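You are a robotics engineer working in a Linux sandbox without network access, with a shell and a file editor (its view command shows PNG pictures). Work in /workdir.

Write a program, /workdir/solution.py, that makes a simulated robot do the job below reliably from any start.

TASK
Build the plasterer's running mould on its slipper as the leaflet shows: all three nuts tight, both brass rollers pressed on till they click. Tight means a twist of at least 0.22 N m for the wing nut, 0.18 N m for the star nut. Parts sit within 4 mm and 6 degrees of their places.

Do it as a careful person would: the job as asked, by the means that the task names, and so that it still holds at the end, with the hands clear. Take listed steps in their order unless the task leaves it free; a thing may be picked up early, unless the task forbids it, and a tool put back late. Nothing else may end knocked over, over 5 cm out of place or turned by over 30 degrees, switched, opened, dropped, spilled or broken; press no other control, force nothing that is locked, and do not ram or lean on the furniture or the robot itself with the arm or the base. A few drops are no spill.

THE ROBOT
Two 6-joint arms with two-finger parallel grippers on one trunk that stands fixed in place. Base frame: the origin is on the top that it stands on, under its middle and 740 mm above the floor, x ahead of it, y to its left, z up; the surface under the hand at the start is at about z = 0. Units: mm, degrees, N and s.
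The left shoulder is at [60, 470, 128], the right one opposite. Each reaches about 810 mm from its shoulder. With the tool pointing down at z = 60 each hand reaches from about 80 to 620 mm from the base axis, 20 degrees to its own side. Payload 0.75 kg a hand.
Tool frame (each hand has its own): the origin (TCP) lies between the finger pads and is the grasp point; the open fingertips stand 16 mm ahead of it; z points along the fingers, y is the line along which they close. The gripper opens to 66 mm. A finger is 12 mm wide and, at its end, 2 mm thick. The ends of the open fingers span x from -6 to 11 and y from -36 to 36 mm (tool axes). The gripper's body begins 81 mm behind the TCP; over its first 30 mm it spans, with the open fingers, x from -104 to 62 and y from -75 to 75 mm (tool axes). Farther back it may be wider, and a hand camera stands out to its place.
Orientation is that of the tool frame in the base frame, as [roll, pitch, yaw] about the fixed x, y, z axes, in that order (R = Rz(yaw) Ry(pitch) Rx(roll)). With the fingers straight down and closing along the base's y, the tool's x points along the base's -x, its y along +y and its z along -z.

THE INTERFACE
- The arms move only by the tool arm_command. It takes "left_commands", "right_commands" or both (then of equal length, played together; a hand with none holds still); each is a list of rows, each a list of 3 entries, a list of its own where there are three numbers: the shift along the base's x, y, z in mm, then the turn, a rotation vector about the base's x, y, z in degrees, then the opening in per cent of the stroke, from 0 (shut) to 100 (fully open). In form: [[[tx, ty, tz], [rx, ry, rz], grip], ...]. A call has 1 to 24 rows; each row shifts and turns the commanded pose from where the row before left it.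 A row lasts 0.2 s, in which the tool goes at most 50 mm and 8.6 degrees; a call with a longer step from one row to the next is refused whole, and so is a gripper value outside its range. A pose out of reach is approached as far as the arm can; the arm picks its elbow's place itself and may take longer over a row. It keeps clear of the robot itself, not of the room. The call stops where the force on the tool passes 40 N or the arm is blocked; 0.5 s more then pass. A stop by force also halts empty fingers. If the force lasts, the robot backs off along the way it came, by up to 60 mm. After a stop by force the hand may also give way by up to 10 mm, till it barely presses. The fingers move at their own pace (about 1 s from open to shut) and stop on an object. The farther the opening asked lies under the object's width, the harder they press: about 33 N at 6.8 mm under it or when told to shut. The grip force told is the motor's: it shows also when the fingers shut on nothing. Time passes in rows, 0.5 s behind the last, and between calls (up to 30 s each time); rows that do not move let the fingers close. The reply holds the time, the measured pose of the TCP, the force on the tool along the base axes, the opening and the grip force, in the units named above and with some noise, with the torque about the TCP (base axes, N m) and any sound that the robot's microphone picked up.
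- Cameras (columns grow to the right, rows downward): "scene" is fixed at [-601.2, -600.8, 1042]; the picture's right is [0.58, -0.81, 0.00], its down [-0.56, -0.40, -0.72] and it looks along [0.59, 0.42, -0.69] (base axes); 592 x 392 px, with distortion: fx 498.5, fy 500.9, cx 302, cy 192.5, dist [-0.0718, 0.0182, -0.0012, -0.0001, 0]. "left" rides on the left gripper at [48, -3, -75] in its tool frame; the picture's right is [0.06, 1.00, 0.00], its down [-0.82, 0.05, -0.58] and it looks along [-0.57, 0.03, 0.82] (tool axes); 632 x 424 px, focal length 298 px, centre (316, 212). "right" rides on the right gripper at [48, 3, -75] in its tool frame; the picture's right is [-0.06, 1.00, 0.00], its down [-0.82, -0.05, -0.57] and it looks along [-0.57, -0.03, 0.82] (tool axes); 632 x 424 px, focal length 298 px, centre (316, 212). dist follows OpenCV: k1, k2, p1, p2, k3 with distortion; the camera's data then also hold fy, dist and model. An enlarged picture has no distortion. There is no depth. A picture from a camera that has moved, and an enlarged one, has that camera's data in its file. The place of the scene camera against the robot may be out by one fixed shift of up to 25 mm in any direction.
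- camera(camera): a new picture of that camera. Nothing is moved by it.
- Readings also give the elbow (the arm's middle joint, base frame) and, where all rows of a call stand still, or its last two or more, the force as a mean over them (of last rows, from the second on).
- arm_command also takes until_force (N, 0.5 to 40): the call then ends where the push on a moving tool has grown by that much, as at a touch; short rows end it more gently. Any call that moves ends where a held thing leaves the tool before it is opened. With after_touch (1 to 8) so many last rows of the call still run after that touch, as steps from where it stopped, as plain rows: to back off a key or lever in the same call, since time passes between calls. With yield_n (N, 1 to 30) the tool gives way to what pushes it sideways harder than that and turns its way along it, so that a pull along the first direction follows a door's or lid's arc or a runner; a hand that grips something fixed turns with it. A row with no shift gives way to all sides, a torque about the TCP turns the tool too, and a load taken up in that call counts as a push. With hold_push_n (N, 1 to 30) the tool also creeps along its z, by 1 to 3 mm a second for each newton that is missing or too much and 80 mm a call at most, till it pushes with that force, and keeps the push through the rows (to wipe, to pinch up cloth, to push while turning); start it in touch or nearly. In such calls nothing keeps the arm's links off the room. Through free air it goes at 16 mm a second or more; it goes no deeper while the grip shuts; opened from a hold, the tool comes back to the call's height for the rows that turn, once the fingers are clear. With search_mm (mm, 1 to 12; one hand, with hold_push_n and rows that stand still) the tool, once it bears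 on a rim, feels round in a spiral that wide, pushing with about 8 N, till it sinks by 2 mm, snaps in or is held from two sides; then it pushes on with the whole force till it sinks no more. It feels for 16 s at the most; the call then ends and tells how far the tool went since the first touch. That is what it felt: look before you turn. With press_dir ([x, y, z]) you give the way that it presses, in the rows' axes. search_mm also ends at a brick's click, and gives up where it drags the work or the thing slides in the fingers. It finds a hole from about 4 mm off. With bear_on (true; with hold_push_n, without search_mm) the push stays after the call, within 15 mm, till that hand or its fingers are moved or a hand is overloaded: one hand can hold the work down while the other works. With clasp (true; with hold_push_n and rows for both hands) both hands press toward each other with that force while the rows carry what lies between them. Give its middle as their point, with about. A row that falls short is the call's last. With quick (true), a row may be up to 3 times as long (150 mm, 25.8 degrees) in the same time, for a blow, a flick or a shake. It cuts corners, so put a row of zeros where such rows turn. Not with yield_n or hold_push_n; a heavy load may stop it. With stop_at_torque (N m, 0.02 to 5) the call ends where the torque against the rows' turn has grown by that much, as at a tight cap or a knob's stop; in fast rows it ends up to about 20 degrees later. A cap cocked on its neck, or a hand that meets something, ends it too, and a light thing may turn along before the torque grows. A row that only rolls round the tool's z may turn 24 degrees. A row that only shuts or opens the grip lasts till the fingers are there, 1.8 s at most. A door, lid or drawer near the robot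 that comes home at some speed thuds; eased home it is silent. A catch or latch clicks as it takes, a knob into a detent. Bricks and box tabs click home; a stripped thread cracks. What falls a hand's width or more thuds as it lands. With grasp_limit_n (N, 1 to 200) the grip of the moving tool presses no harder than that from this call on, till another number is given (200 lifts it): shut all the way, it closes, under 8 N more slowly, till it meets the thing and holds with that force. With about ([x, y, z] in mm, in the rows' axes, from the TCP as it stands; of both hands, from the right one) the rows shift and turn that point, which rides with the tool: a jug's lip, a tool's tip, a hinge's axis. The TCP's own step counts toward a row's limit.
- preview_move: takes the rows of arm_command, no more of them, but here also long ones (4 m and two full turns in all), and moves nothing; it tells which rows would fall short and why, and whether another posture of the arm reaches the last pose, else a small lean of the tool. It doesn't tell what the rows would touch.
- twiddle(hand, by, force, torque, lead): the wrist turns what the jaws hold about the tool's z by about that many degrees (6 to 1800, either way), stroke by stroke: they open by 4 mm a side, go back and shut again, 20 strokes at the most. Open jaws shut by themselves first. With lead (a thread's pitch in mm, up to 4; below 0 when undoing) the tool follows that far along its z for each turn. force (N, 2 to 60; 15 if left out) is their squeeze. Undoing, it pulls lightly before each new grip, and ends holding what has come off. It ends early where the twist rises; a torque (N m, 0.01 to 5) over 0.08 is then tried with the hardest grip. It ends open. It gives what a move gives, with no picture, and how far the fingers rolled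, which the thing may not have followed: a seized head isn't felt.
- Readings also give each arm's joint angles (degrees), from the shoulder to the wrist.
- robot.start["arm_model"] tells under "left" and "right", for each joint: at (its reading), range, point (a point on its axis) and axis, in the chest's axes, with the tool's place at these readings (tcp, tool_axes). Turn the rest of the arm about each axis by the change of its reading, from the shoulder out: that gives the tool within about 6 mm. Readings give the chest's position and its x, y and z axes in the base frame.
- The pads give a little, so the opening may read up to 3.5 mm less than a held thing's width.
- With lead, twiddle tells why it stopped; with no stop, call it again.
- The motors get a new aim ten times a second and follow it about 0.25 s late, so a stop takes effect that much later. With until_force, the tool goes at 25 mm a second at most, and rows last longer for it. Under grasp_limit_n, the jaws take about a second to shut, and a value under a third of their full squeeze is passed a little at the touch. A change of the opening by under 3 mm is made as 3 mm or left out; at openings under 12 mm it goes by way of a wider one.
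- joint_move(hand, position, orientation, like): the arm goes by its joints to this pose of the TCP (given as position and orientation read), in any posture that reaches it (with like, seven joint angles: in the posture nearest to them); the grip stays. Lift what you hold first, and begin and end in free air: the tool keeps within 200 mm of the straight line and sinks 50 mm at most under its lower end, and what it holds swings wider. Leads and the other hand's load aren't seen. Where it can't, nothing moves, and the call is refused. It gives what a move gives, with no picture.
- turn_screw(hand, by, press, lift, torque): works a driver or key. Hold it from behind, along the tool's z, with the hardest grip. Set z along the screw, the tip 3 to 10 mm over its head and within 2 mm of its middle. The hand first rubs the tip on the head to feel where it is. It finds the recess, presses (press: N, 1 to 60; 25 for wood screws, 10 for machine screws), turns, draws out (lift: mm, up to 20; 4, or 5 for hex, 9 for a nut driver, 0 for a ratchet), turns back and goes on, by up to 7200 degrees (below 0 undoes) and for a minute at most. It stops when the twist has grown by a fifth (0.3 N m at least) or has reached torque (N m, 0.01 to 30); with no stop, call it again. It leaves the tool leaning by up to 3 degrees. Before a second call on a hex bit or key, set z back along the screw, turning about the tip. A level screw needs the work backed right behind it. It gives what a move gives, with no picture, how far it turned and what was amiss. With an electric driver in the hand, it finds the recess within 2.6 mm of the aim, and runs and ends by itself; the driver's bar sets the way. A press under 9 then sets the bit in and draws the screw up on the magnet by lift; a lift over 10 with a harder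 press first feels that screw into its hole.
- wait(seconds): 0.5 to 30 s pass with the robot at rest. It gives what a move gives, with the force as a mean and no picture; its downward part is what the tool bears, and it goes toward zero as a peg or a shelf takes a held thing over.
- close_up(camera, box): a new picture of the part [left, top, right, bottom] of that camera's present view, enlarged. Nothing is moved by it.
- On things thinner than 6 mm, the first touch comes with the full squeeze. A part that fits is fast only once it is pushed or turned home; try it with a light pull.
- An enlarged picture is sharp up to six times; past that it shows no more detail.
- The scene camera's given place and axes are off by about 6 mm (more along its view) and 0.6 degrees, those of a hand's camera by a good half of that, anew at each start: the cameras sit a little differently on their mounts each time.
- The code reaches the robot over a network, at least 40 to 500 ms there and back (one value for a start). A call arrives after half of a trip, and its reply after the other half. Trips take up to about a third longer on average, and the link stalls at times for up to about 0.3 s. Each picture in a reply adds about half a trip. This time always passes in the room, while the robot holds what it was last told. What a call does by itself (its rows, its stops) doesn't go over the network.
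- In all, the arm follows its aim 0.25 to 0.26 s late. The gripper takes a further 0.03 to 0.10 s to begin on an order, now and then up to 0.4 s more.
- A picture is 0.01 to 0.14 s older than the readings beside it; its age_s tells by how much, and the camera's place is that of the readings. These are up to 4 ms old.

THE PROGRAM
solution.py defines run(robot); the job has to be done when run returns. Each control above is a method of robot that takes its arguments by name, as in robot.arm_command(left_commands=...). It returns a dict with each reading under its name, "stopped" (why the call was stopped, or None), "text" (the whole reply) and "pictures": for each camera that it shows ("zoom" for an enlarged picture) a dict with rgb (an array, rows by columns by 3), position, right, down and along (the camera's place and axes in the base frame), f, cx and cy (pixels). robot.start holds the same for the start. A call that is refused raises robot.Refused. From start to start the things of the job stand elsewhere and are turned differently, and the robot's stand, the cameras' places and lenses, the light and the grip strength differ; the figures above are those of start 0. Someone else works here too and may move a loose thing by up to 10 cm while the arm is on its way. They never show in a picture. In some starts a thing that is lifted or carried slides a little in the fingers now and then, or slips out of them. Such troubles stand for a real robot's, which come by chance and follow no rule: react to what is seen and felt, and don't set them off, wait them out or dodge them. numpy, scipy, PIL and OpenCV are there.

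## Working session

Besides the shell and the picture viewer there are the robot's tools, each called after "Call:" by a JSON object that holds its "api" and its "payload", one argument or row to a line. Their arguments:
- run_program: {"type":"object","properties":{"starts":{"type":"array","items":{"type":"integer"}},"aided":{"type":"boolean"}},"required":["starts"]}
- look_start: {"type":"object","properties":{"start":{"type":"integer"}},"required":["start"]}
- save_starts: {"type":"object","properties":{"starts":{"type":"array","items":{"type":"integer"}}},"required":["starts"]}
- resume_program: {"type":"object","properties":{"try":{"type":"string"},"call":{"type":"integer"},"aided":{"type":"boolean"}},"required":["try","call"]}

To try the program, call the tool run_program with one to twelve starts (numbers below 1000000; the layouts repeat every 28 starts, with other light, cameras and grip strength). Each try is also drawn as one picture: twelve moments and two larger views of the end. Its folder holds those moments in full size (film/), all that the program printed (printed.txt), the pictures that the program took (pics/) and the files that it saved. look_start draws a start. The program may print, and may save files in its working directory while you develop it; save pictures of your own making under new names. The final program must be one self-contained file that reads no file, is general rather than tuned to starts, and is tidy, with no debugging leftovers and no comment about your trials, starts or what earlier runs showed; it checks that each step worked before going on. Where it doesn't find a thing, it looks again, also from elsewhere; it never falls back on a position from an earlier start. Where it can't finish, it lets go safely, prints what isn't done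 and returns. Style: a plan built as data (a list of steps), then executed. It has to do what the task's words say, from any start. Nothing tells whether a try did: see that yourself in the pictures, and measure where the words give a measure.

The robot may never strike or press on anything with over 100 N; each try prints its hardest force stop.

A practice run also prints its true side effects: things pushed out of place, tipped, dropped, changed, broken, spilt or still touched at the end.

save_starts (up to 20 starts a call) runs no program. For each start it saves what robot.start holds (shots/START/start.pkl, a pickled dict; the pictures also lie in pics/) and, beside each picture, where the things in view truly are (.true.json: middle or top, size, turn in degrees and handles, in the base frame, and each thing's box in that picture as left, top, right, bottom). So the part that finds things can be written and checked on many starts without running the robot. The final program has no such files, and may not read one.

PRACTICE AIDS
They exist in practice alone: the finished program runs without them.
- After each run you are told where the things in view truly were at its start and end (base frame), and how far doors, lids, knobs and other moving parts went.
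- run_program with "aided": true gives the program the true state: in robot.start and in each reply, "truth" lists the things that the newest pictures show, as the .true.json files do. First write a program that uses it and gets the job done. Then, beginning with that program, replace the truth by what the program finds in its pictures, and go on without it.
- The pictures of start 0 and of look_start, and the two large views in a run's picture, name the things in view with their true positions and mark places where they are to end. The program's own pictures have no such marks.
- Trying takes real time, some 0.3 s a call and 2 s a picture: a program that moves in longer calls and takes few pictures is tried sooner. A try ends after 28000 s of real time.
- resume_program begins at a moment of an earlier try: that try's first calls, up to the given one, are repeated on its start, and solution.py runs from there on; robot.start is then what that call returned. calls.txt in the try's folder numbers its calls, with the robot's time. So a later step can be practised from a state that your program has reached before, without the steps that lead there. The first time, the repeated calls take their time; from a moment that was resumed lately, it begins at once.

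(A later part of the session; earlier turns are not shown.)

```bash
cd /workdir && cat src/g_hands.py
```

```text
# ---------------------------------------------------------------- grips

Grip = namedtuple("Grip", "cost pose held width play")
Move = namedtuple("Move", "cost grip opening")
NUDGED = (3, 3, 0.3, 0.3, 0.3, 4)
FAIR = 10.0


def slid(thing):
    """How far a thing may slide and turn in the fingers: mostly down, and about the line through the pads."""
    return (1.2, 0.7, 5, 6, 6, 6) if thing.name in SYMMETRY else (1.2, 0.7, 5, 1, 6, 1)


def pinch(point, heading, lean, roll=0.0):
    """The tool's pose with the ends of its pads on both sides of a point."""
    axes = downward(heading, lean) @ turn(X * roll)
    return pose(point - axes @ PADS, axes)


def cornered(height, lean):
    """Where the pads have to be for the lowest corner of the fingertips to be at this height."""
    return Z * (height + 5 * np.sqrt(2) * np.cos(np.radians(abs(lean) - 45)))


def grips(point, width, headings, leans, cost=0.0, skews=(0,), rolls=(0,), stays=0.0):
    """Grips at a point, or with the fingertips' corner at a height.
    Closing turns the thing by their skew, and by their roll but for a share that stays."""
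    return [Grip(cost + (lean / 35) ** 2 + abs(skew) / 20 + abs(roll) / 8, pinch(spot, heading + skew, lean, roll),
                 pinch(spot, heading, lean, stays * roll), width, np.array([0, 0, 0, abs(roll), 0, abs(skew)]) / 2)
            for lean in leans for spot in [cornered(point, lean) if np.isscalar(point) else np.array(point, float)]
            for heading in headings for skew in skews for roll in rolls]


ALL_ROUND, LEANS, STEEP, TILTS = range(0, 360, 10), range(-56, 57, 4), range(-56, 57, 8), (-22, -11, 11, 22)
SLANTED, STRETCHED = np.outer((1, -1), range(28, 57, 4)).ravel(), np.outer((1, -1), np.arange(44, 63, 1.5)).ravel()
ACROSS = [90 + side + off for side in (0, 180) for off in range(-30, 31, 10)]
GRIPS = {kind: sorted(ways, key=first) for kind, ways in {
    "slipper": grips((41.7, 0, 17), 32.6, (90, 270), range(-12, 13, 6)),
    "stock": grips((14, 0, 106), 18, (0, 180), range(-28, 29, 7)),
    "template": grips((-42.5, -10.75, 137), 2.5, (0, 180), range(-28, 29, 7)),
    "brace": grips((0, 23, 54), 15.8, (90, 270), range(-42, 43, 7)),
    "washer": grips(0.4, 21.5, ALL_ROUND, LEANS) + grips(1.6, 21.5, ALL_ROUND, LEANS, 0.3)
    + grips((0, 0, 5.6), 21.5, ALL_ROUND, SLANTED, 0.5, rolls=range(-24, 25, 8), stays=0.8),
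    "wing nut": grips(2.0, 15, ACROSS, LEANS) + grips(3.0, 15, ACROSS, STEEP, rolls=TILTS) + grips((0, 0, 16), 41, (0, 180), LEANS, 0.5)
    + [grip for y in (-15.5, 15.5) for grip in grips((0, y, 17), 3.6, (90, 270), STEEP, 1.5, (-40, -20, 0, 20, 40), (-15, 0, 15))],
    "star nut": grips((0, 0, 22.5), 30, range(30, 360, 60), LEANS, 0, (-20, -10, 0, 10, 20))
    + grips((0, 0, 22.5), 31, ALL_ROUND, STEEP, 1.0, rolls=(0,) + TILTS) + grips(19.0, 31, ALL_ROUND, STRETCHED, 1.5),
    "roller": grips(4.0, 24, ALL_ROUND, LEANS) + grips((0, 0, 12), 24, ALL_ROUND, STEEP, rolls=TILTS)
    + grips(10.0, 24, ALL_ROUND, STRETCHED, 1.0),
}.items()}
FINE_SKINS = {kind: skin(SHAPES[kind], 2.5) for kind in SYMMETRY}


def span(kind, grip):
    """The opening at which the fingers just clear a thing as they come down to a grip."""
    if kind not in FINE_SKINS:
        return grip.width + 1
    x, y, z = (at(inv(grip.pose), np.vstack([FINE_SKINS[kind] - Z * rise for rise in (0, 6, 12)])) - FINGERTIPS).T
    return 2 * (np.abs(y) + 0.1 * z)[(z < 1) & (np.abs(x) < 5.5 - 0.28 * z)].max(initial=grip.width / 2)


def overhang(T, opening, level):
    """How far a tool pose has to rise for the fingers to stay above a level."""
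    return max(level + 0.3 - at(T, finger_skin(opening))[:, 2].min(), 0.0)


def remembered(method):
    """Has a method of an arm, a tool pose and further values keep its answers till the hands' memo is cleared."""
    def lookup(self, arm, T, *rest):
        key = (method, arm, np.round(T * 20).astype(int).tobytes(), rest)
        if key not in self.memo:
            self.memo[key] = method(self, arm, T, *rest)
        return self.memo[key]
    return lookup


# ---------------------------------------------------------------- taking and putting

class Hands:
    """Taking things and putting them somewhere."""

    def __init__(self, cell):
        self.cell, self.failures, self.memo = cell, [], {}

    def footing(self, T):
        """The level that the fingers have to stay above for a thing in this pose."""
        tray = self.cell.one("tray")
        return tray.solids[0].high[2] if over(tray, T[:3, 3]) else round(T[2, 3] + 1.2 * (T[2, 3] > 100), 1)

    def obstacles(self, thing, level):
        """All but a thing itself that stands higher than a level."""
        if (thing, level) not in self.memo:
            bodies = [body.shape for body in self.cell.things if body.known and body is not thing] + [TRUNK]
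            kept = [([solid for solid in solids if at(T, solid.corners)[:, 2].max() > level + 2], T) for solids, T in bodies]
            self.memo[thing, level] = [body for body in kept if body[0]]
        return self.memo[thing, level]

    @remembered
    def strain(self, arm, T):
        """How ill a tool pose suits an arm; infinite where it is out of reach. Poses like those that failed count as ill."""
        q = arm.joints(T)
        if joint_room(q) < 0.4 or joint_room(arm.joints(moved(T, Z * 30))) < 0.2:
            return np.inf
        failed = sum(3 * np.exp(-(norm(step_of(inv(F) @ T)) / 18) ** 2) for F in self.failures)
        return failed + 1.0 / joint_room(q) + 0.3 * (q[3] / 60) ** 2 + (max(50 - q[2], 0) / 30) ** 2 + 0.2 * (q[5] / 170) ** 2

    @remembered
    def crowding(self, arm, T, opening, thing, level):
        """How narrow it is for the hand to go straight down to a pose at a thing; infinite if it can't."""
        obstacles, above = self.obstacles(thing, level), at(T, HAND_SKIN)[:, 2].min() - level
        if above < 5 or overhang(T, opening, level) > 0.6 or arm.spare(arm.joints(T), opening) < -9:
            return np.inf
        if gaps(at(T, finger_skin(opening)), obstacles, 1).min() < 0.7:
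            return np.inf
        path = [arm.joints(moved(T, Z * rise)) for rise in (0, 6, 15, 30)]
        fingers, rest, _ = self.cell.room(arm, path, obstacles, opening, within=16, floor=-16)
        return 3 / fingers + 12 / rest + (max(12 - above, 0) / 4) ** 2 if fingers > 0.7 and rest > 4 else np.inf

    @remembered
    def hindrance(self, arm, T, opening):
        """How near the robot's own check comes to keeping the hand from a pose; infinite if it does."""
        if arm.spare(arm.joints(T), opening) > 22:
            return 0.0
        if abs(arm.opening - opening) > 5:
            arm.set_grip(opening)
        inwards = T[:3, 1] * np.sign(T[:3, 1] @ (arm.shoulder - T[:3, 3]))
        T = moved(T, inwards * (opening - arm.opening) / 2)
        for rise, margin, cost in ((0, 0.7, np.inf), (22, 0, np.inf), (0, 3, 4.0), (0, 6, 1.5)):
            if not self.cell.reaches(arm, moved(T, Z * rise), margin):
                return cost
        return 0.0

    def ending(self, arm, T, width, thing, level):
        """How ill it suits to let go of a thing at this tool pose, or as much higher as the fingers need."""
        cost = self.strain(arm, T)
        rise = overhang(T, width + 8, level) if cost < np.inf else np.inf
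        if rise > 6 or arm.spare(arm.joints(T), width + 8) < 16:
            return np.inf
        return cost + rise / 4 + self.crowding(arm, moved(T, Z * rise), width + 8, thing, level)

    def best_move(self, arm, thing, start, goals, bound=np.inf):
        """The best way for an arm to take a thing from a pose to one of the goals at less than a cost, or None."""
        here, there, best = self.footing(start), self.footing(goals[0]), None
        in_reach = all(norm(T[:3, 3] - arm.shoulder) < 800 for T in (start, goals[0]))
        for grip in GRIPS[thing.name] if in_reach else ():
            if grip.cost + 2.2 >= bound:
                break
            T, ways = start @ grip.pose, []
            cost = grip.cost + self.strain(arm, T)
            for slack in (4, 8, 13) if cost + 2.1 < bound else ():
                opening = min(span(thing.name, grip) + slack, OPEN)
                crowding = self.crowding(arm, T, opening, thing, here)
                if crowding == np.inf:
                    break
                ways.append(Move(cost + 4 / slack + crowding, grip, opening))
            if ways and min(way.cost for way in ways) + 0.9 < bound:
                more = min(self.ending(arm, goal @ grip.held, grip.width, thing, there) for goal in goals)
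                for way in ways:
                    hindrance = self.hindrance(arm, T, way.opening) if way.cost + more < bound else 0.0
                    if way.cost + more + hindrance < bound:
                        best = way._replace(cost=way.cost + more + hindrance)
                        bound = best.cost
                    if hindrance > 0:
                        break
        return best

    def choose(self, arm, things, goals, limit=np.inf):
        """The best way within a limit of cost to take one of the things to one of the goals: (thing, move) or None."""
        best = None
        for thing in sorted(things, key=lambda thing: -thing.pose[0, 3]):
            move = self.best_move(arm, thing, thing.pose, goals, limit)
            if move:
                best, limit = (thing, move), move.cost
        return best

    def watch(self, arm, thing, *others):
        """Look at a thing, first in the whole view with all round it and then enlarged."""
        cell, self.memo = self.cell, {}
        slacks = {thing: slid(thing) if thing is arm.load else NUDGED}
        seen = cell.look(arm, [*others, thing], slacks=slacks)[thing]
        points = at(thing.pose, SKINS[thing.name])
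        if cell.frame(arm, points) is not None:
            seen = cell.look(arm, [thing], points, slacks)[thing]
        return seen

    def confirm(self, arm, thing, *others):
        """Make sure that a thing is about where it should be, if need be from other sides."""
        for attempt in range(3):
            if self.watch(arm, thing, *others):
                return
            here = unit(thing.pose[:3, 3] - arm.camera.pose[:3, 3])
            if attempt == 2 or not self.cell.go_and_see(arm, at(thing.pose, SKINS[thing.name][::20]), 170, liking=lambda ray: -ray @ here):
                raise Trouble("the %s isn't where it should be" % thing.name, thing)

    def approach(self, arm, thing, local, opening):
        """Bring the hand to 2 mm above a tool pose in a thing's frame, looking at the thing on the way."""
        cell = self.cell
        hover = Z * max(at(thing.pose, SKINS[thing.name])[:, 2].max() + 14 - at(thing.pose @ local, PADS)[2], 25)
        arm.set_grip(opening or 18)
        cell.travel(arm, moved(thing.pose @ local, hover))
        arm.pause()
        seen = self.watch(arm, thing, *cell.landmarks(thing))
        if not seen:
            self.failures.append(thing.pose @ local)
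            raise Trouble("the %s isn't where it was" % thing.name, thing)
        if not opening:
            arm.set_grip(0)
        if self.crowding(arm, thing.pose @ local, max(opening - 4, 0), thing, self.footing(thing.pose)) == np.inf:
            raise Trouble("there is too little room at the %s" % thing.name)
        arm.settle(moved(thing.pose @ local, hover - Z * 4), 1.5)
        arm.line(moved(thing.pose @ local, Z * 4))
        cell.look(arm, [thing], at(thing.pose, SKINS[thing.name]))
        arm.settle(moved(thing.pose @ local, Z * 2), 1.0, tries=3)

    def take(self, arm, thing, move):
        grip = move.grip
        self.cell.park(self.cell.other(arm))
        self.approach(arm, thing, grip.pose, move.opening)
        arm.line(thing.pose @ grip.pose, free=False)
        off = step_of(inv(arm.pose) @ thing.pose @ grip.pose)
        log('   off', off, arm.short)
        self.failures.append(arm.pose)
        if abs(off[1]) > (move.opening - span(thing.name, grip)) / 2 + 1 or norm(off[:3]) > (3.5 if thing.name == "washer" else 6):
            raise Trouble("the fingers don't get round the %s" % thing.name)
        arm.set_grip(0)
        if not max(grip.width - 4.5, 0.3 * grip.width) < arm.opening < grip.width + 4.5:
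            raise Trouble("the fingers missed the %s" % thing.name, thing)
        self.failures.pop()
        held = arm.pose @ nudge(off * (1, 0, 1, 0, 1, 0)) @ inv(grip.held)
        thing.put(arm, held, grip.play + (0.8, 0.4, 0.8, 1, 1.2, 2), arm.pose @ pose(PADS))
        thing.loosen((0, 0, 0, 0, 0, 6 * (thing.name in SYMMETRY)))
        arm.load, arm.clamp = thing, arm.opening

    @staticmethod
    def lift(arm, height):
        arm.line(moved(arm.pose, Z * height))

    def grab(self, arm, thing, move):
        """Take a thing, lift it clear, and see how it lies in the fingers."""
        self.take(arm, thing, move)
        self.lift(arm, {"stock": 40, "template": 25}.get(thing.name, 30))
        seen = self.watch(arm, thing)
        log('in hand', thing.name, seen, arm.opening, step_of(inv(move.grip.held) @ inv(thing.local)))

    @staticmethod
    def tool_for(arm, T):
        """The tool's pose that brings its load to this pose."""
        return T @ inv(arm.load.local)

    def cramped(self, arm, goal):
        """Whether the hand can't bring its load to a goal, as that now lies in the fingers."""
        T, level = self.tool_for(arm, goal), self.footing(goal)
        rise = overhang(T, arm.clamp + 8, level)
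        q = arm.joints(moved(T, Z * rise))
        fingers, rest, _ = self.cell.room(arm, [q], self.obstacles(arm.load, level), arm.clamp + 4, within=8, floor=-2)
        return rise > 10 or joint_room(q) < -0.2 or fingers < -0.5 or rest < 3

    def landing(self, arm, goals):
        """The goal that suits the load best as it lies in the hand."""
        def cost(goal):
            T = self.tool_for(arm, goal)
            return min(self.ending(arm, T, arm.clamp, arm.load, self.footing(goal)), 50) + min(self.strain(arm, T), 50) / 100

        self.memo = {}
        for goal in sorted(goals, key=cost):
            if not self.cramped(arm, goal):
                return goal
        raise Trouble("there is no room to put the %s down" % arm.load.name)

    def let_go(self, arm, parent, T, spreads):
        """Open the fingers, note the load as resting in that pose, and rise clear of it."""
        thing, arm.load = arm.load, None
        arm.set_grip(min(arm.opening + 9, OPEN))
        thing.put(parent, T, spreads)
        tips = at(arm.pose, finger_skin(arm.opening))[:, 2].min()
        self.lift(arm, max(at(T, SKINS[thing.name])[:, 2].max() + 16 - tips, 20))

    def lower(self, arm, goal, entry):
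        """Let the load down in short, light steps; gives how far above the goal it stopped."""
        thing = arm.load
        for step in (4, 4, 6, 7, 7, 7, 7, 7):
            before = thing.pose[2, 3] - goal[2, 3]
            arm.line(self.tool_for(arm, moved(goal, Z * max(min(before, entry) - step, -1.5))), 6, free=False)
            height = thing.pose[2, 3] - goal[2, 3]
            log('   lower', step_of(inv(goal) @ thing.pose))
            if height < 0.7 or before - height < 1.0:
                break
        return height

    def sighting(self, arm, T, target):
        """A tool pose near this one from which the hand's camera sees some points past its load."""
        cell, thing = self.cell, arm.load
        obstacles, load = cell.around(arm, thing), at(thing.local, SKINS[thing.name])
        rated = []
        for heading in range(0, 360, 30):
            for far in (0, 12, 24):
                near = moved(T, turn(Z * heading) @ X * far)
                eye, q = at(near, arm.camera.local[:3, 3]), arm.joints(near)
                depth = cast(obstacles + [(arm.fingers.solids, near), (thing.solids, near @ thing.local)], eye, unit(target - eye))[0]
                hidden = (depth < np.linalg.norm(target - eye, axis=1) - 6).mean()
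                if joint_room(q) > 0.5:
                    rated.append((hidden + far / 100, len(rated), near, q))
        for _, _, near, q in sorted(rated):
            if cell.room(arm, [q], obstacles, load=load).min() > 7:
                return near
        return T

    def put(self, arm, parent, goals, entry=0.0, mouth=(0, 0, 0), near_enough=3.5):
        """Bring the load to one of the goals, on a thing or on the bench, and let go of it there; gives its pose on that.
        It starts to go onto a pin or into a hole at the height of entry, with the point that is its mouth."""
        cell, thing = self.cell, arm.load
        local = self.landing(arm, goals) if parent is None else inv(parent.pose) @ self.landing(arm, goals)

        def goal(height=0.0):
            return moved(local if parent is None else parent.pose @ local, Z * height)

        def ring():
            return at(goal(entry), np.array(mouth) + [(x, y, 0) for x in (-7, 0, 7) for y in (-7, 0, 7)])

        def look(things, enlarged=True):
            points = np.vstack([at(thing.pose, SKINS[thing.name]), ring()]) if enlarged else None
            seen, self.memo = cell.look(arm, things, points, {thing: slid(thing), parent: NUDGED}), {}
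            if self.cramped(arm, goal()):
                raise Trouble("the %s lies badly in the fingers" % thing.name)
            return seen

        near = [body for body in cell.things if parent is not None and (
            body is parent or body.parent is parent and norm(body.pose[:3, 3] - goal()[:3, 3]) < 150)]
        rise = overhang(self.tool_for(arm, goal()), arm.clamp + 8, goal()[2, 3])
        entry = max(entry, rise)
        cell.travel(arm, self.sighting(arm, self.tool_for(arm, goal(entry + 15)), ring()))
        arm.pause()
        seen = [look(near + [thing], enlarged) for enlarged in (False, True)]
        if near and not any(result[body] for result in seen for body in near):
            raise Trouble("the %s isn't where it was" % parent.name, parent)
        arm.line(self.tool_for(arm, goal(entry + 7)))
        for deeper in (0, 0, 1.7, -1.7, 3.4, -3.4):
            look([thing] + near)
            aside = deeper * unit((thing.pose - arm.camera.pose)[:3, 3] * (1, 1, 0))
            arm.settle(self.tool_for(arm, moved(goal(entry + 3), aside)), 0.6 if entry > rise else 1.0, at(thing.local, mouth))
            log('   aligned', deeper, step_of(inv(goal()) @ thing.pose))
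            if self.lower(arm, moved(goal(rise), aside), entry - rise) < near_enough:
                self.let_go(arm, parent, goal(), (0.4, 0.4, 1.5, 0.5, 0.5, 1.5) if entry > rise else (1, 1, 0.1, 0.1, 0.1, 2))
                return local
            arm.line(self.tool_for(arm, goal(entry + 5)))
            thing.loosen(np.multiply(slid(thing), 0.3), arm.pivot())
        raise Trouble("the %s doesn't go on" % thing.name)

    @staticmethod
    def creep(arm, T):
        """Go to a pose in short steps that sink little, so as to press only lightly on what the fingers rest on."""
        for left in range(int(norm((T - arm.pose)[:3, 3]) / 3.5) + 1, 0, -1):
            step = blend(arm.pose, T, 1 / left)
            arm.line(moved(step, Z * max(arm.pose[2, 3] - 2.5 - step[2, 3], 0)), 5, free=False)

    def drag(self, arm, washer, goals):
        """Draw a washer that can't be pinched into the open, with a corner of the shut fingertips in its hole."""
        level, hole = self.footing(washer.pose), at(washer.pose, Z * 5)
        obstacles = self.obstacles(washer, level)
        start = np.r_[hole[:2], level + 2.5]
        if hole[2] > level + 13:
            return False

        def gap(a, b):
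            return gaps(np.linspace(a, b, 15), obstacles, 40).min()

        rays = [turn(Z * heading) @ X for heading in range(0, 360, 15)]
        turns = [start + ray * far for ray in rays for far in (7, 14, 24) if gap(start, start + ray * far) > min(gap(start, start), 11.5) - 0.3]
        ways = [(via, via + ray * far) for via in turns if gap(via, via) > 12 for ray in rays[::2] for far in (10, 25, 40)]
        ways = [(via, end) for via, end in ways if gap(via, end) > 12
                and all(self.footing(pose(end * (1, 1, 0) + 11 * ray)) == level for ray in rays[::6])]
        ways.sort(key=lambda way: (norm(way[0] - start) + norm(way[1] - way[0])) / 6 - min(gap(way[1], way[1]), 32) - way[1][0] / 8)
        tried = []
        for via, end in ways:
            if len(tried) < 8 and all(norm(end - other) > 10 for other in tried):
                tried.append(end)
                move = self.best_move(arm, washer, pose(end - Z * 2.5), goals, FAIR)
                points = [hole - Z * 3, start + unit(via - start) * 6 - Z * 0.5, via - Z * 0.5, end - Z * 0.5]
                rated = [(sum(self.strain(arm, T) + self.crowding(arm, T, 0, washer, level) for T in path) + 4 * grip.cost, k, path)
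                         for k, grip in enumerate(grips(0, 0, ALL_ROUND, (-52, -45, -38, 38, 45, 52)) * bool(move))
                         for path in [[pose(point) @ grip.pose for point in points]]]
                for cost, _, path in sorted(rated)[:12]:
                    if cost < np.inf and all(self.hindrance(arm, T, 0) < np.inf for T in path):
                        log('drag', start, via, end, cost, move.cost)
                        self.cell.park(self.cell.other(arm))
                        self.approach(arm, washer, inv(washer.pose) @ moved(path[0], Z * 2), 0)
                        shift = at(washer.pose, Z * 5) - hole
                        for T in path:
                            self.creep(arm, moved(T, shift * (1, 1, 0)))
                        self.lift(arm, 30)
                        washer.put(None, pose(end - Z * 2.5 + shift * (1, 1, 0)), (2, 2, 0.1, 0.1, 0.1, 2))
                        self.confirm(arm, washer, *self.cell.landmarks(washer))
                        return True
        return False
```

```bash
cd /workdir && cat src/j_job.py; cat devhooks.py exp6.py
```

```text
# ---------------------------------------------------------------- the job

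Seat = namedtuple("Seat", "pose entry mouth near_enough turns")
Thread = namedtuple("Thread", "bottom pitch height ahead opening torque")
STOCK_TOP, ROLLER_HOME, HOLD = 146.5, 24.3, 12.0
THREADS = {"wing nut": Thread(bottom=39.0, pitch=1.25, height=20.5, ahead=66, opening=52, torque=0.5),
           "star nut": Thread(bottom=148.0, pitch=1.25, height=33.0, ahead=90, opening=46, torque=0.4)}


def seat_of(kind, sign):
    """Where a part goes on the slipper, on its left (+1) or right (-1); for a nut, where its thread takes."""
    return {"stock": Seat(flat(0, 0, 22), 18.0, (0, 0, -18), 4.0, [0]),
            "brace": Seat(flat(42, 65.8 * sign, 22, 90 + 90 * sign), 31.0, (0, -41, 0), 4.0, [0]),
            "washer": Seat(flat(42, 107 * sign, 34), 19.0, (0, 0, 0), 10.0, ALL_ROUND),
            "wing nut": Seat(flat(42, 107 * sign, 46.5), 6.5, (0, 0, 0), 3.5, ALL_ROUND),
            "template": Seat(flat(0, 0, 22), 16.5, (12, 0, 123.5), 5.0, [0]),
            "star nut": Seat(flat(12, 0, 155), 7.0, (0, 0, 0), 4.0, ALL_ROUND),
            "roller": Seat(flat(-50, 115 * sign, 26), 8.5, (0, 0, 0), 5.0, ALL_ROUND)}[kind]


class Job(Hands):
    """The steps that the plan is made of."""

    def __init__(self, cell):
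        super().__init__(cell)
        self.scout, self.slipper, self.fitted = Scout(cell), cell.one("slipper"), {}

    def loose(self, kind):
        """The parts of a kind that aren't fitted yet."""
        self.scout.find([kind])
        things = [thing for thing in self.cell.all(kind) if thing.known and thing not in self.fitted.values()]
        if not things:
            raise Trouble("the %s can't be found" % kind)
        return things

    def goals(self, kind, arm):
        seat = seat_of(kind, arm.sign)
        return [self.slipper.pose @ seat.pose @ flat(0, 0, 0, a) for a in seat.turns]

    def free_spots(self, thing, arm):
        """Spots of the bench in this arm's reach with room for a thing, the handiest first."""
        others = [body.shape for body in self.cell.things if body.known and body is not thing]
        bench = np.array([(x, y * arm.sign, 0.0) for x in range(200, 381, 30) for y in range(200, 381, 30)])
        bench = bench[gaps(bench, others, 100) > 40 + np.abs(SKINS[thing.name][:, :2]).max()]
        return [pose(spot) for spot in sorted(bench, key=lambda spot: np.hypot(spot[0] - 280, abs(spot[1]) - 260))]

    def rests(self, thing, arm):
        """Where to put a thing down for this arm: on the work, which both arms reach, or on the bench; (parent, pose)."""
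        spots = [(self.slipper, self.slipper.pose @ flat(-10, 76 * arm.sign, 22))]
        if thing.name in SYMMETRY and ("stock", 1) in self.fitted:
            spots = [(self.slipper, self.slipper.pose @ flat(42, 0, STOCK_TOP))]
        spots = [spot for spot in spots if not any(norm((body.pose - spot[1])[:3, 3]) < 20 for body in self.cell.things)]
        return spots + [(None, spot) for spot in self.free_spots(thing, arm)[:2]]

    def move_to(self, porters, things, parent, poses, limit):
        """Have one of some arms put one of the things down in one of the poses; gives that thing."""
        for porter in porters:
            chosen = self.choose(porter, things, poses, limit)
            if chosen:
                log('shift', porter.side, chosen[0].name, poses[0][:3, 3], 'cost', chosen[1].cost, step_of(chosen[1].grip.pose), chosen[1].opening)
                self.grab(porter, *chosen)
                self.put(porter, parent, poses)
                self.confirm(porter, chosen[0], *self.cell.landmarks(chosen[0]))
                return chosen[0]
        return None

    def pass_on(self, arm, things, goals, limit):
        """Have either arm put one of the things where this arm can bring it to one of the goals from."""
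        period = SYMMETRY.get(things[0].name, 360)
        for parent, spot in self.rests(things[0], arm):
            rated = {heading: self.best_move(arm, things[0], spot @ flat(0, 0, 0, heading), goals, FAIR)
                     for heading in range(0, period, 180 if period == 360 else 30)}
            rated = {heading: move.cost for heading, move in rated.items() if move}
            poses = [spot @ flat(0, 0, 0, a) for heading, cost in rated.items() if cost < min(rated.values()) + 0.6
                     for a in range(heading, 360, period)]
            if poses and self.move_to((arm, self.cell.other(arm)), things, parent, poses, limit):
                return True
        return False

    def open_up(self, things, limit):
        """Bring one of some things that are hard to get at into the open, with the arm on its side."""
        for thing in things:
            arm = self.cell.left if thing.pose[1, 3] > 0 else self.cell.right
            for spot in self.free_spots(thing, arm)[:2]:
                poses = [spot @ flat(0, 0, 0, a) for a in ALL_ROUND]
                if self.move_to([arm], [thing], None, poses, limit) or thing.name == "washer" and self.drag(arm, thing, poses):
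                    return True
        return False

    def neighbours(self, things):
        """The other loose parts that lie close to some things."""
        return [body for body in self.cell.things if body.name in PAIRED + ("star nut",) and body.known and body.parent is None
                and body not in things and any(gaps(thing.pose[None, :3, 3], [body.shape], 70) < 70 for thing in things)]

    def within_reach(self, kind, arm):
        """Shift parts of a kind about till this arm can bring one to its place; gives it and the move."""
        for _ in range(7):
            things, goals, self.memo = self.loose(kind), self.goals(kind, arm), {}
            for limit in (FAIR, np.inf):
                chosen = self.choose(arm, things, goals, limit)
                if chosen:
                    return chosen
                if kind not in HOLDERS and (self.pass_on(arm, things, goals, limit) or self.open_up(things, limit)
                                            or self.open_up(self.neighbours(things), limit)):
                    break
            else:
                break
        raise Trouble("the %s hand can't get at the %s" % (arm.side, kind))

    def touch(self, arm, spot, force):
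        """Bear down with the shut fingertips at a tool pose in the slipper's frame."""
        cell, slipper = self.cell, self.slipper
        arm.set_grip(0)
        cell.travel(arm, moved(slipper.pose @ spot, Z * 22))
        arm.pause()
        if self.watch(arm, slipper) is False:
            raise Trouble("the slipper isn't where it was", slipper)
        arm.settle(moved(slipper.pose @ spot, Z * 4), 1.0, FINGERTIPS)
        arm.line(moved(slipper.pose @ spot, -Z * 1.5), free=False)
        return arm.bear(-Z * force)

    def window(self, arm, nut, T, opening):
        """The longest run of readings through which the last joint turns the open hand clear of everything."""
        q, obstacles = arm.joints(T), self.cell.around(arm, nut)
        rooms = {roll: self.cell.room(arm, [np.r_[q[:5], roll]], obstacles, opening, within=10) for roll in range(-168, 169, 3)}
        for margin in (6, 5, 4, 3):
            runs = groupby(rooms, key=lambda roll: (rooms[roll][:2] > (1, margin)).all())
            run = max((list(rolls) for clear, rolls in runs if clear), key=len, default=[0])
            if run[-1] - run[0] > SYMMETRY[nut.name] + 4:
                return run[0], run[-1]
        raise Trouble("there is no room to turn the %s" % nut.name)

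    # ---- the steps

    def survey(self, kind, arm):
        self.scout.survey()

    def centre(self, kind, arm):
        """Draw the slipper to where each arm reaches its own half and both reach the middle."""
        cell, slipper = self.cell, self.slipper
        others = [body.shape for body in cell.things if body.known and body is not slipper] + [TRUNK]
        rated = []
        for x in range(196, 217, 4):
            for y in range(-20, 17, 4):
                for heading in (-6, -3, 0, 3, 6):
                    goal = flat(x, y, 0, heading)
                    points = np.vstack([at(blend(slipper.pose, goal, share), SKINS[kind][::3]) for share in (0.5, 1)])
                    cost = ((x - 208) / 8) ** 2 + ((y + 3) / 10) ** 2 + (heading / 4) ** 2
                    rated.append((cost + (16 - gaps(points, others, 16).min()) ** 2 / 12, len(rated), goal))
        goal = min(rated)[2]
        log('centre', step_of(goal), min(rated)[0])
        off = step_of(inv(goal) @ slipper.pose)
        if norm(off[:2]) < 6 and abs(off[5]) < 3:
            return
        for hand in (arm, cell.other(arm)):
            chosen = self.choose(hand, [slipper], [goal])
            if chosen:
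                break
        else:
            raise Trouble("neither hand can get at the slipper")
        self.take(hand, *chosen)
        for _ in range(2):
            hand.line(self.tool_for(hand, goal), pace=8, free=False)
            hand.pause()
            slipper.loosen((1, 1, 0.3, 0.3, 0.3, 4))
            cell.look(hand, [slipper])
        self.let_go(hand, None, flat(*slipper.pose[:2, 3], 0, heading_of(slipper.pose)), (2, 2, 0.1, 0.05, 0.05, 2))
        self.lift(hand, 40)
        self.confirm(hand, slipper)
        log('slipper', step_of(slipper.pose))
        if norm(step_of(inv(goal) @ slipper.pose)[[0, 1, 5]] / (8, 10, 5)) > 1:
            raise Trouble("the slipper isn't in the middle")

    def hand_over(self, kind, arm):
        """Put a part where this arm can take it, unless one is there already."""
        self.within_reach(kind, arm)

    def fit(self, kind, arm):
        """Put a part in its place on this arm's side."""
        slipper, seat = self.slipper, seat_of(kind, arm.sign)
        if arm.load is None:
            thing, move = self.within_reach(kind, arm)
            log('move', kind, 'cost', move.cost, step_of(move.grip.pose), move.opening)
            self.grab(arm, thing, move)
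        thing = arm.load
        local = self.put(arm, slipper, self.goals(kind, arm), seat.entry, seat.mouth, seat.near_enough)
        slipper.loosen((0.5, 0.5, 0, 0, 0, 0.3))
        self.confirm(arm, thing, slipper)
        off = step_of(inv(local) @ thing.local)
        log('seated', kind, off)
        if norm(off[:2]) > 2.5 or abs(off[2]) > (4.5 if kind in SYMMETRY else 3) or norm(off[3:5]) > 5:
            raise Trouble("the %s doesn't sit right" % kind)
        thing.put(slipper, slipper.pose @ local @ flat(0, 0, 0, off[5] * (kind in THREADS)), (0.3, 0.3, 0.3, 0.2, 0.2, 0.5))
        self.fitted[kind, arm.sign] = thing

    def tighten(self, kind, arm):
        """Screw a nut down stroke by stroke and draw it tight, while the other hand holds the slipper."""
        cell, slipper, helper = self.cell, self.slipper, self.cell.other(arm)
        nut, thread = self.fitted[kind, arm.sign], THREADS[kind]
        self.touch(helper, flat(-12, 105 * helper.sign, 22) @ pinch(cornered(0, 25), 90 * helper.sign, 25), HOLD)

        def grip(height):
            return slipper.pose @ pose(np.r_[nut.local[:2, 3], height + thread.height], downward(heading_of(nut.local) + thread.ahead))

        def start():
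            T = grip(nut.local[2, 3])
            roll = arm.joints(T)[5]
            return T @ flat(0, 0, 0, least + (roll - least) % SYMMETRY[kind] - roll)

        least, most = self.window(arm, nut, grip(thread.bottom), thread.opening)
        log('window', least, most)
        arm.set_grip(thread.opening)
        cell.travel(arm, moved(start(), Z * 25))
        arm.pause()
        self.watch(arm, nut, slipper)
        arm.settle(moved(start(), Z * 15), 1.0)
        snug, twist = False, 0.0
        for stroke in range(30):
            arm.settle(start(), 1.2, tries=3)
            arm.bear(0 * Z)
            arm.set_grip(0)
            before = arm.q[5]
            log('stroke', stroke, 'grip', arm.opening, 'q6 %.0f' % before, 'nut', nut.local[:3, 3], 'S', step_of(slipper.pose)[[0, 1, 5]])
            if not snug and arm.roll(most - arm.q[5], 12, stop_at_torque=0.12)["stopped"]:
                snug = True
                helper.bear(-Z * HOLD)
            if snug:
                arm.bear(-4 * Z)
            while snug and twist < thread.torque and arm.q[5] < most:
                arm.roll(4)
                twist = arm.pause(2)[arm.side + "_torque"][2]
                log('   q6 %.0f twist %.2f' % (arm.q[5], twist), arm.opening)
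            turned = arm.q[5] - before
            nut.local = moved(nut.local @ flat(0, 0, 0, -turned), -Z * thread.pitch * turned / 360)
            nut.loosen((0, 0, 0.2, 0, 0, 5 + 10 * snug))
            slipper.loosen((0.7, 0.7, 0, 0, 0, 0.3))
            arm.bear(0 * Z)
            arm.set_grip(thread.opening)
            if twist >= thread.torque:
                break
            arm.roll(arm.joints(start())[5] - arm.q[5])
            cell.look(arm, [slipper, nut], at(nut.pose, SKINS[kind]), {slipper: NUDGED, nut: (0, 0, 1, 0, 0, 25)})
            snug = snug and twist > 0.1
            if abs(arm.joints(start())[5] - arm.q[5]) > 20:
                arm.roll(arm.joints(start())[5] - arm.q[5])
        self.lift(arm, 35)
        self.lift(helper, 35)
        nut.loosen((0, 0, 1, 0, 0, 0))
        self.watch(arm, nut, slipper)
        log('tight', kind, twist, nut.local[:3, 3])
        if twist < thread.torque or nut.local[2, 3] > thread.bottom + 2.5:
            raise Trouble("the %s isn't tight" % kind)

    def press(self, kind, arm):
        """Press a roller home on its pin with the fingertips."""
        roller, slipper = self.fitted[kind, arm.sign], self.slipper
        top = flat(*roller.local[:2, 3], roller.local[2, 3] + 18)
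        rated = [(grip.cost + self.strain(arm, T) + self.crowding(arm, T, 0, roller, 22), k, top @ grip.pose)
                 for k, grip in enumerate(grips(0, 0, range(0, 360, 30), (-10, -5, 0, 5, 10)))
                 for T in [slipper.pose @ top @ grip.pose]]
        log('press', min(rated)[:2])
        heard = self.touch(arm, min(rated)[2], 4)["text"]
        for force in (8, 12, 16, 20, 25, 30):
            if "snap" not in heard and "click" not in heard:
                heard = arm.bear(-Z * force)["text"] + arm.pause(2)["text"]
                log('  force', force, at(inv(slipper.pose) @ arm.pose, FINGERTIPS), "snap" in heard)
        self.lift(arm, 30)
        roller.loosen((0, 0, 3, 0, 0, 0))
        self.confirm(arm, roller, slipper)
        log('pressed', step_of(roller.local))
        if "snap" not in heard and "click" not in heard and roller.local[2, 3] > ROLLER_HOME:
            raise Trouble("the roller doesn't click home")

    def clear(self, kind, arm):
        """Take both hands away from the work."""
        for hand in (arm, self.cell.other(arm)):
            self.cell.park(hand)

    # ---- when a step fails

    def recover(self, lost, keep):
        """Ease off, rise clear and look for what was lost. A load is put down unless it is to be kept."""
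        for thing in lost:
            self.scout.lose(thing)
        for arm in self.cell.arms:
            if arm.pose[2, 3] < 230:
                arm.bear(0 * Z)
                if arm.load is self.slipper:
                    self.let_go(arm, None, self.slipper.pose, NUDGED)
                if arm.load is None and arm.grip == 0 and arm.opening > 1:
                    arm.set_grip(min(arm.opening + 9, OPEN))
                self.lift(arm, max(110 - arm.pose[2, 3], 35))
        self.scout.find({thing.name for thing in lost})
        for arm in self.cell.arms:
            thing = arm.load
            if thing is not None and not keep(arm):
                if thing.name in HOLDERS:
                    holder, seat = self.cell.one(HOLDERS[thing.name][0]), seat_of(thing.name, 1)
                    self.put(arm, holder, [holder.pose], seat.entry, seat.mouth, seat.near_enough)
                else:
                    self.put(arm, None, [spot @ flat(0, 0, 0, a) for spot in self.free_spots(thing, arm)[:6] for a in ALL_ROUND])

    def attempt(self, action, kind, side):
        """Do a step of the plan, trying again after a trouble; tells whether it got done."""
        arm, lost = getattr(self.cell, side), None
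        for tries in range(8):
            self.memo = {}
            try:
                if lost is not None:
                    self.recover(lost, lambda hand: action == "fit" and hand is arm and tries % 2)
                if action != "survey":
                    self.loose("slipper")
                getattr(self, action)(kind, arm)
                return True
            except (Trouble, self.cell.robot.Refused) as trouble:
                print("%s %s (%s): %s" % (action, kind, side, trouble))
                log('TROUBLE', trouble)
                lost = getattr(trouble, "lost", ())
        for last in (lambda: self.recover(lost, lambda hand: False), lambda: self.clear(kind, arm)):
            try:
                last()
            except (Trouble, self.cell.robot.Refused) as trouble:
                print("while stopping:", trouble)
        return False


PLAN = [
    ("survey", "things", "left"),
    ("centre", "slipper", "left"),
    ("hand_over", "brace", "left"),
    ("fit", "stock", "left"),
    ("fit", "brace", "right"),
    ("fit", "brace", "left"),
    ("fit", "washer", "right"),
    ("fit", "washer", "left"),
    ("fit", "wing nut", "right"),
    ("tighten", "wing nut", "right"),
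    ("fit", "wing nut", "left"),
    ("tighten", "wing nut", "left"),
    ("fit", "template", "left"),
    ("fit", "star nut", "left"),
    ("tighten", "star nut", "left"),
    ("fit", "roller", "left"),
    ("press", "roller", "left"),
    ("fit", "roller", "right"),
    ("press", "roller", "right"),
    ("clear", "hands", "right"),
]


def run(robot):
    job = Job(Cell(robot))
    for done, step in enumerate(PLAN):
        if not job.attempt(*step):
            print("Not done:", "; ".join("%s %s (%s)" % left for left in PLAN[done:]))
            return
    print("The running mould is built.")


# ================================================================ development only
import pickle, time, sys, os, traceback
from PIL import Image
np.set_printoptions(precision=2, suppress=True, linewidth=200)
LOGF = open('log.txt', 'w')
STATE = dict(calls=0, pic=0, time=0.0, truth=None, fits=[])
def log(*a):
    print('[%d %.0fs]' % (STATE['calls'], STATE['time']), *a, file=LOGF, flush=True)
class Counted:
    def __init__(s, r): s.r = r; s.start = r.start; s.Refused = r.Refused
    def __getattr__(s, n):
        f = getattr(s.r, n)
        def g(**k):
            STATE['calls'] += 1
            t0 = time.time(); r = f(**k); STATE['in_' + n] = STATE.get('in_' + n, 0) + time.time() - t0; STATE['time'] = r.get('time', STATE['time'])
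            if r.get('truth'): STATE['truth'] = r['truth']
            if r.get('pictures'): STATE['pic'] = STATE['calls']; STATE['raw'] = list(r['pictures'].values())[0]
            extra = {a: b for a, b in k.items() if 'commands' not in a}
            if n not in ('camera', 'close_up', 'preview_move'):
                lines = [l for l in r['text'].split('\n') if l and not l.startswith(('left_', 'right_', 'left joints', 'right joints', 'time', 'chest', 'truth', 'stops so far', 'stopped in'))]
                if r['stopped'] or lines or (extra and n != 'wait'): log(n, extra, 'stopped:', r['stopped'], ' | '.join(lines)[:400])
            if n == 'preview_move' and 'short' in r['text']: log('preview', r['text'][:60])
            return r
        return g
_measure = Cell.measure
def measure(self, picture, arm, thing, *a, **k):
    found, spread = _measure(self, picture, arm, thing, *a, **k)
    if found is not None and not k:
        log('  fit', STATE['pic'], arm.side, thing.name, 'q %.2f n %d' % (found.quality, found.count), 'step', found.step, 'sd', np.sqrt(np.diag(spread)))
        others = self.around(arm, thing) + ([] if thing is arm.fingers else [arm.fingers.shape])
        T = thing.pose @ nudge(found.step)
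        o = Outline(picture, arm.camera.pose, (thing.solids, T), others, 5)
        os.makedirs('ov', exist_ok=True)
        if not hasattr(picture, 'ov'): picture.ov = picture.rgb.copy()
        if len(o.points):
            off, w = find_edges(picture, o, 3)
            for p, a, b in zip(o.pixels, off, w):
                cv2.circle(picture.ov, tuple(int(v) for v in np.round(p * 8)), 7, (0, 255, 255) if b > .25 and abs(a) < 1.2 else (255, 0, 255), -1, cv2.LINE_AA, 3)
        Image.fromarray(picture.ov).save('ov/%04d_%s.jpg' % (STATE['pic'], arm.side), quality=88)
        STATE['fits'].append(dict(pic=STATE['pic'], side=arm.side, kind=thing.name, T=T, cam=arm.camera.pose, q=found.quality, opening=arm.opening, tool=arm.pose,
                                  others=[(t.name, t.pose) for t in self.things if t.known and t is not thing], arm2=(self.other(arm).opening, self.other(arm).links(self.other(arm).q))))
    return found, spread
Cell.measure = measure
_follow = Arm.follow
def follow(self, path, pace=30.0, free=True, **o):
    q0, a0, sag = self.q.copy(), self.aim.copy(), self.doubt.copy()
    r = _follow(self, path, pace, free, **o)
    STATE.setdefault('moves', []).append(dict(call=STATE['calls'], side=self.side, q0=q0, a0=a0, sag=sag, path=np.array(path), aim=self.aim.copy(), q=self.q.copy(), free=free, load=self.load and self.load.name, stopped=r['stopped'], force=r[self.side + '_force']))
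    return r
Arm.follow = follow
def from_truth(cell, truth):
    used = []
    def place(kind, T, sd=(3, 3, .1, .05, .05, 1.5)):
        t = [t for t in cell.all(kind) if t not in used][0]; used.append(t); t.put(None, T, sd)
    place('tray', flat(40, -300), (1, 1, .1, .05, .05, .3)); place('socket', flat(215, 195, 22), (1, 1, .1, .05, .05, .3)); place('hanger', flat(175, 315, 14), (1, 1, .1, .05, .05, .3))
    place('stock', flat(215, 195, 22), (1, 1, .5, .5, .3, .5)); place('template', flat(175, 315, 14), (1, 1, .5, .5, .5, 1))
    for t in truth:
        n = t['name']; x, y, z = t['centre']; h = t['yaw'] + 90
        for kind in ('slipper', 'brace', 'roller', 'leaflet'):
            if kind in n: place(kind, flat(x, y, 0, h), (1, 1, .1, .05, .05, .7))
        if 'star' in n: place('star nut', flat(x, y, 0, h), (1, 1, .1, .05, .05, 3))
        if 'wing' in n: place('wing nut', flat(x, y, 8, h), (1, 1, .1, .05, .05, 2))
        if 'washer' in n:
            peg = np.array([12, -260 if y > -300 else -340]); d = unit(np.r_[peg - (x, y), 0.])
            place('washer', pose((x, y, z - .5), turn(np.cross(d, Z) * t['tilt'])) @ pose((0, 0, -2.5)), (1, 1, .5, .05 + t['tilt'] / 8, .05 + t['tilt'] / 8, .1))
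def checkpoint(obj, name):
    cell = obj if isinstance(obj, Cell) else obj.cell
    r = cell.robot; cell.robot = None
    pickle.dump((obj, STATE['calls']), open('ck_%04d.pkl' % STATE['calls'], 'wb')); cell.robot = r
    log('CHECKPOINT', name)
def restore(robot, path):
    obj, STATE['calls'] = pickle.load(open(path, 'rb'))
    cell = obj if isinstance(obj, Cell) else obj.cell
    cell.robot = robot
    for t in cell.things: t.solids = SHAPES[t.name]
    for t in cell.belief.members:
        if 'known' in t.__dict__: t.placed = t.__dict__.pop('known')
    for a in cell.arms: a.fingers.solids = finger_shape(a.opening)
    return obj
def finish():
    log({k: round(v) for k, v in STATE.items() if k.startswith('in_')}, 'cpu', round(time.process_time()))
    pickle.dump(STATE['fits'], open('fits.pkl', 'wb')); pickle.dump(STATE.get('moves'), open('moves.pkl', 'wb'))
_m = sys.modules['devmod'] = type(sys)('devmod')
for _k, _v in list(globals().items()):
    if isinstance(_v, type) and _v.__module__ == __name__: _v.__module__ = 'devmod'; setattr(_m, _k, _v)
def run(robot):
    robot=Counted(robot);t0=time.time()
    if robot.start['time']>0:
        def far(p):
            c=pickle.load(open(p,'rb'))[0].cell
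            return sum(norm((a.read-reading(robot.start,a.side))[:3,3]) for a in c.arms)
        J=restore(robot,min(open('/workdir/resume.txt').read().split(),key=far))
    else:
        J=Job(Cell(robot));J.n=0
    try:
        stop=J.n+1 if robot.start['time']>0 and os.path.exists('/workdir/one.txt') else len(PLAN)
        while J.n<stop:
            log('STEP',J.n,*PLAN[J.n],'real %.0f'%(time.time()-t0))
            if not J.attempt(*PLAN[J.n]): print('FAILED',PLAN[J.n]);break
            J.n+=1;J.memo={};checkpoint(J,J.n)
    except Exception: log(traceback.format_exc());print(traceback.format_exc()[-400:])
    finish();print('step',J.n,'real %.0f'%(time.time()-t0),'sim %.0f'%STATE['time'])
```

```bash
cd /workdir && cat lg.sh ev.sh; ls runs/035_start68 | head -40; grep -v "  fit \|spot \|preview" runs/035_start68/log.txt | awk '/STEP 6/{f=1} f' | cut -c1-220 | head -120
```

```text
#!/bin/bash
# lg.sh run [all]: the log without the good fits
python3 - "$@" <<'P'
import sys,re
import numpy as np
for l in open('/workdir/runs/%s/log.txt'%sys.argv[1]):
    m=re.match(r'\[(\d+).*fit \d+ (\w+) (.*) q ([\d.]+) n (\d+) step \[(.*?)\] sd \[(.*?)\]',l)
    if m and len(sys.argv)<3:
        st=np.array(m[6].split(),float);sd=np.array(m[7].split(),float)
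        if float(m[4])>=.7 and (np.abs(st)<2.5*sd+.15).all(): continue
    print(re.sub(r' +',' ',l.rstrip())[:200])
P
#!/bin/bash
# ev.sh run from to: compact log between call numbers
python3 - "$@" <<'P'
import sys,re
a,b=int(sys.argv[2]),int(sys.argv[3])
for l in open('/workdir/runs/%s/log.txt'%sys.argv[1]):
    m=re.match(r'\[(\d+)',l)
    if m and a<=int(m[1])<=b and 'CHECKP' not in l and 'stopped: None' not in l:
        l=re.sub(r' +',' ',l.rstrip()).replace('[ ','[').replace(' ]',']')
        l=re.sub(r'-?\d+\.\d+',lambda m:m[0] if l[max(m.start()-2,0):m.start()]=='q ' else ('%.1f'%float(m[0])).replace('-0.0','0').replace('.0',''),l)
        l=re.sub(r' fit \d+','',l);l=re.sub(r'^\[(\d+) \d+s\]',r'\1',l)
        print(l[:170])
P
calls.txt
ck_0030.pkl
ck_0054.pkl
ck_0082.pkl
ck_0117.pkl
ck_0149.pkl
ck_0182.pkl
ck_0249.pkl
film
film.png
fits.pkl
log.txt
moves.pkl
ov
pics
printed.txt
solution.py
[182 324s] STEP 6 fit washer right real 929
[215 326s] move washer cost 4.51042842094151 [ -7.25   2.64  14.95 167.55 -29.54  41.77] 30.71495645656806
[226 349s]    off [-0.58 -0.07  1.46  0.04  0.17  0.1 ] False
[230 352s] in hand washer True 20.3 [-0.16 -0.21 -2.04 -0.64  0.1   1.63]
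[241 364s]    aligned 0 [ 0.01  0.5  21.88 -0.   -0.03 -0.12]
[242 365s]    lower [ 0.18 -0.29 15.98 -0.16 -0.17 -0.19]
[243 366s]    lower [ 0.06 -0.04 12.53 -0.2  -0.04 -0.26]
[244 367s]    lower [ 0.53  0.28  7.08  0.04 -0.14 -0.14]
[245 368s]    lower [ 0.58  0.45  0.35 -0.24 -0.11 -0.22]
[249 370s] seated washer [ 0.27  0.37  0.7  -0.08  0.05  0.03]
[249 370s] CHECKPOINT 7
[249 370s] STEP 7 fit washer left real 1038
[354 370s] shift right washer [246.31  -2.42 146.51] cost 9.915116654158398 [   7.32    6.14   12.83   47.02 -129.18   19.  ] 26.556632001786998
[360 397s] arm_command {} stopped: None right hand out of reach, approached as far as the arm can: row 1 (row 1: the arm would meet the robot's body; short by 4.0 mm and 1.0 degrees)
[361 398s] arm_command {} stopped: None right hand out of reach, approached as far as the arm can: row 1 (row 1: the arm would meet the robot's body; short by 7.0 mm and 1.0 degrees)
[362 398s] arm_command {} stopped: None right hand out of reach, approached as far as the arm can: row 1 (row 1: the arm would meet the robot's body; short by 7.0 mm and 1.0 degrees)
[363 399s] arm_command {} stopped: None right hand out of reach, approached as far as the arm can: row 1 (row 1: the arm would meet the robot's body; short by 6.0 mm and 1.0 degrees)
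[364 400s] arm_command {} stopped: None right hand out of reach, approached as far as the arm can: row 1 (row 1: the arm would meet the robot's body; short by 8.0 mm and 1.0 degrees)
[365 401s] arm_command {} stopped: None right hand out of reach, approached as far as the arm can: row 1 (row 1: the arm would meet the robot's body; short by 6.0 mm and 1.0 degrees)
[366 401s] arm_command {} stopped: None right hand out of reach, approached as far as the arm can: row 1 (row 1: the arm would meet the robot's body; short by 7.0 mm and 1.0 degrees)
[367 402s] arm_command {} stopped: None right hand out of reach, approached as far as the arm can: row 1 (row 1: the arm would meet the robot's body; short by 7.0 mm and 1.0 degrees)
[368 403s] arm_command {} stopped: None right hand out of reach, approached as far as the arm can: row 1 (row 1: the arm would meet the robot's body; short by 10.0 mm and 1.0 degrees)
[370 404s] arm_command {} stopped: None right hand out of reach, approached as far as the arm can: row 1 (row 1: the arm would meet the robot's body; short by 10.0 mm and 1.0 degrees)
[371 405s] arm_command {} stopped: None right hand out of reach, approached as far as the arm can: row 1 (row 1: the arm would meet the robot's body; short by 10.0 mm and 1.0 degrees)
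[372 405s] arm_command {} stopped: None right hand out of reach, approached as far as the arm can: row 1 (row 1: the arm would meet the robot's body; short by 10.0 mm and 1.0 degrees)
[373 406s] arm_command {} stopped: None right hand out of reach, approached as far as the arm can: row 1 (row 1: the arm would meet the robot's body; short by 11.0 mm and 1.0 degrees)
[373 406s]    off [-16.72  -0.19  17.96   0.04   0.47   0.23] True
[373 406s] TROUBLE the fingers don't get round the washer
[509 500s] shift right wing nut [ 290. -260.    0.] cost 3.6478546034170267 [  -4.12   -7.13   16.13 -137.97  -79.66  -39.56] 33.19952599552321
[519 509s]    off [-0.41 -0.15  0.1  -0.14 -0.17  0.11] False
[523 512s] in hand wing nut True 14.7 [ 0.74  1.07 -0.27  3.97  0.37 -6.99]
[531 522s]    aligned 0 [ 0.8   0.11  3.48 -0.2  -0.13  0.14]
[532 523s]    lower [-0.44  1.77 -0.35 -0.04 -0.    0.13]
[653 608s] TROUBLE the left hand can't get at the washer
[778 695s] TROUBLE the left hand can't get at the washer
[907 795s] TROUBLE the left hand can't get at the washer
[1033 890s] TROUBLE the left hand can't get at the washer
[1156 984s] shift right washer [246.91  -1.63 146.52] cost 13.901525511369062 [   7.73    5.89   10.67   31.39 -133.31   28.52] 29.24376822113239
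[1163 991s] arm_command {} stopped: None right hand out of reach, approached as far as the arm can: row 2 (row 2: the arm would meet the robot's body; short by 5.0 mm and 0.0 degrees)
[1165 992s] arm_command {} stopped: None right hand out of reach, approached as far as the arm can: row 1 (row 1: the arm would meet the robot's body; short by 12.0 mm and 1.0 degrees)
[1166 993s] arm_command {} stopped: None right hand out of reach, approached as far as the arm can: row 1 (row 1: the arm would meet the robot's body; short by 11.0 mm and 1.0 degrees)
[1167 994s] arm_command {} stopped: None right hand out of reach, approached as far as the arm can: row 1 (row 1: the arm would meet the robot's body; short by 12.0 mm and 1.0 degrees)
[1168 995s] arm_command {} stopped: None right hand out of reach, approached as far as the arm can: row 1 (row 1: the arm would meet the robot's body; short by 8.0 mm and 1.0 degrees)
[1168 995s]    off [-7.02  1.61  7.69 -0.29  0.02 -0.1 ] True
[1168 995s] TROUBLE the fingers don't get round the washer
[1316 1086s] TROUBLE the left hand can't get at the washer
[1469 1187s] TROUBLE the left hand can't get at the washer
```

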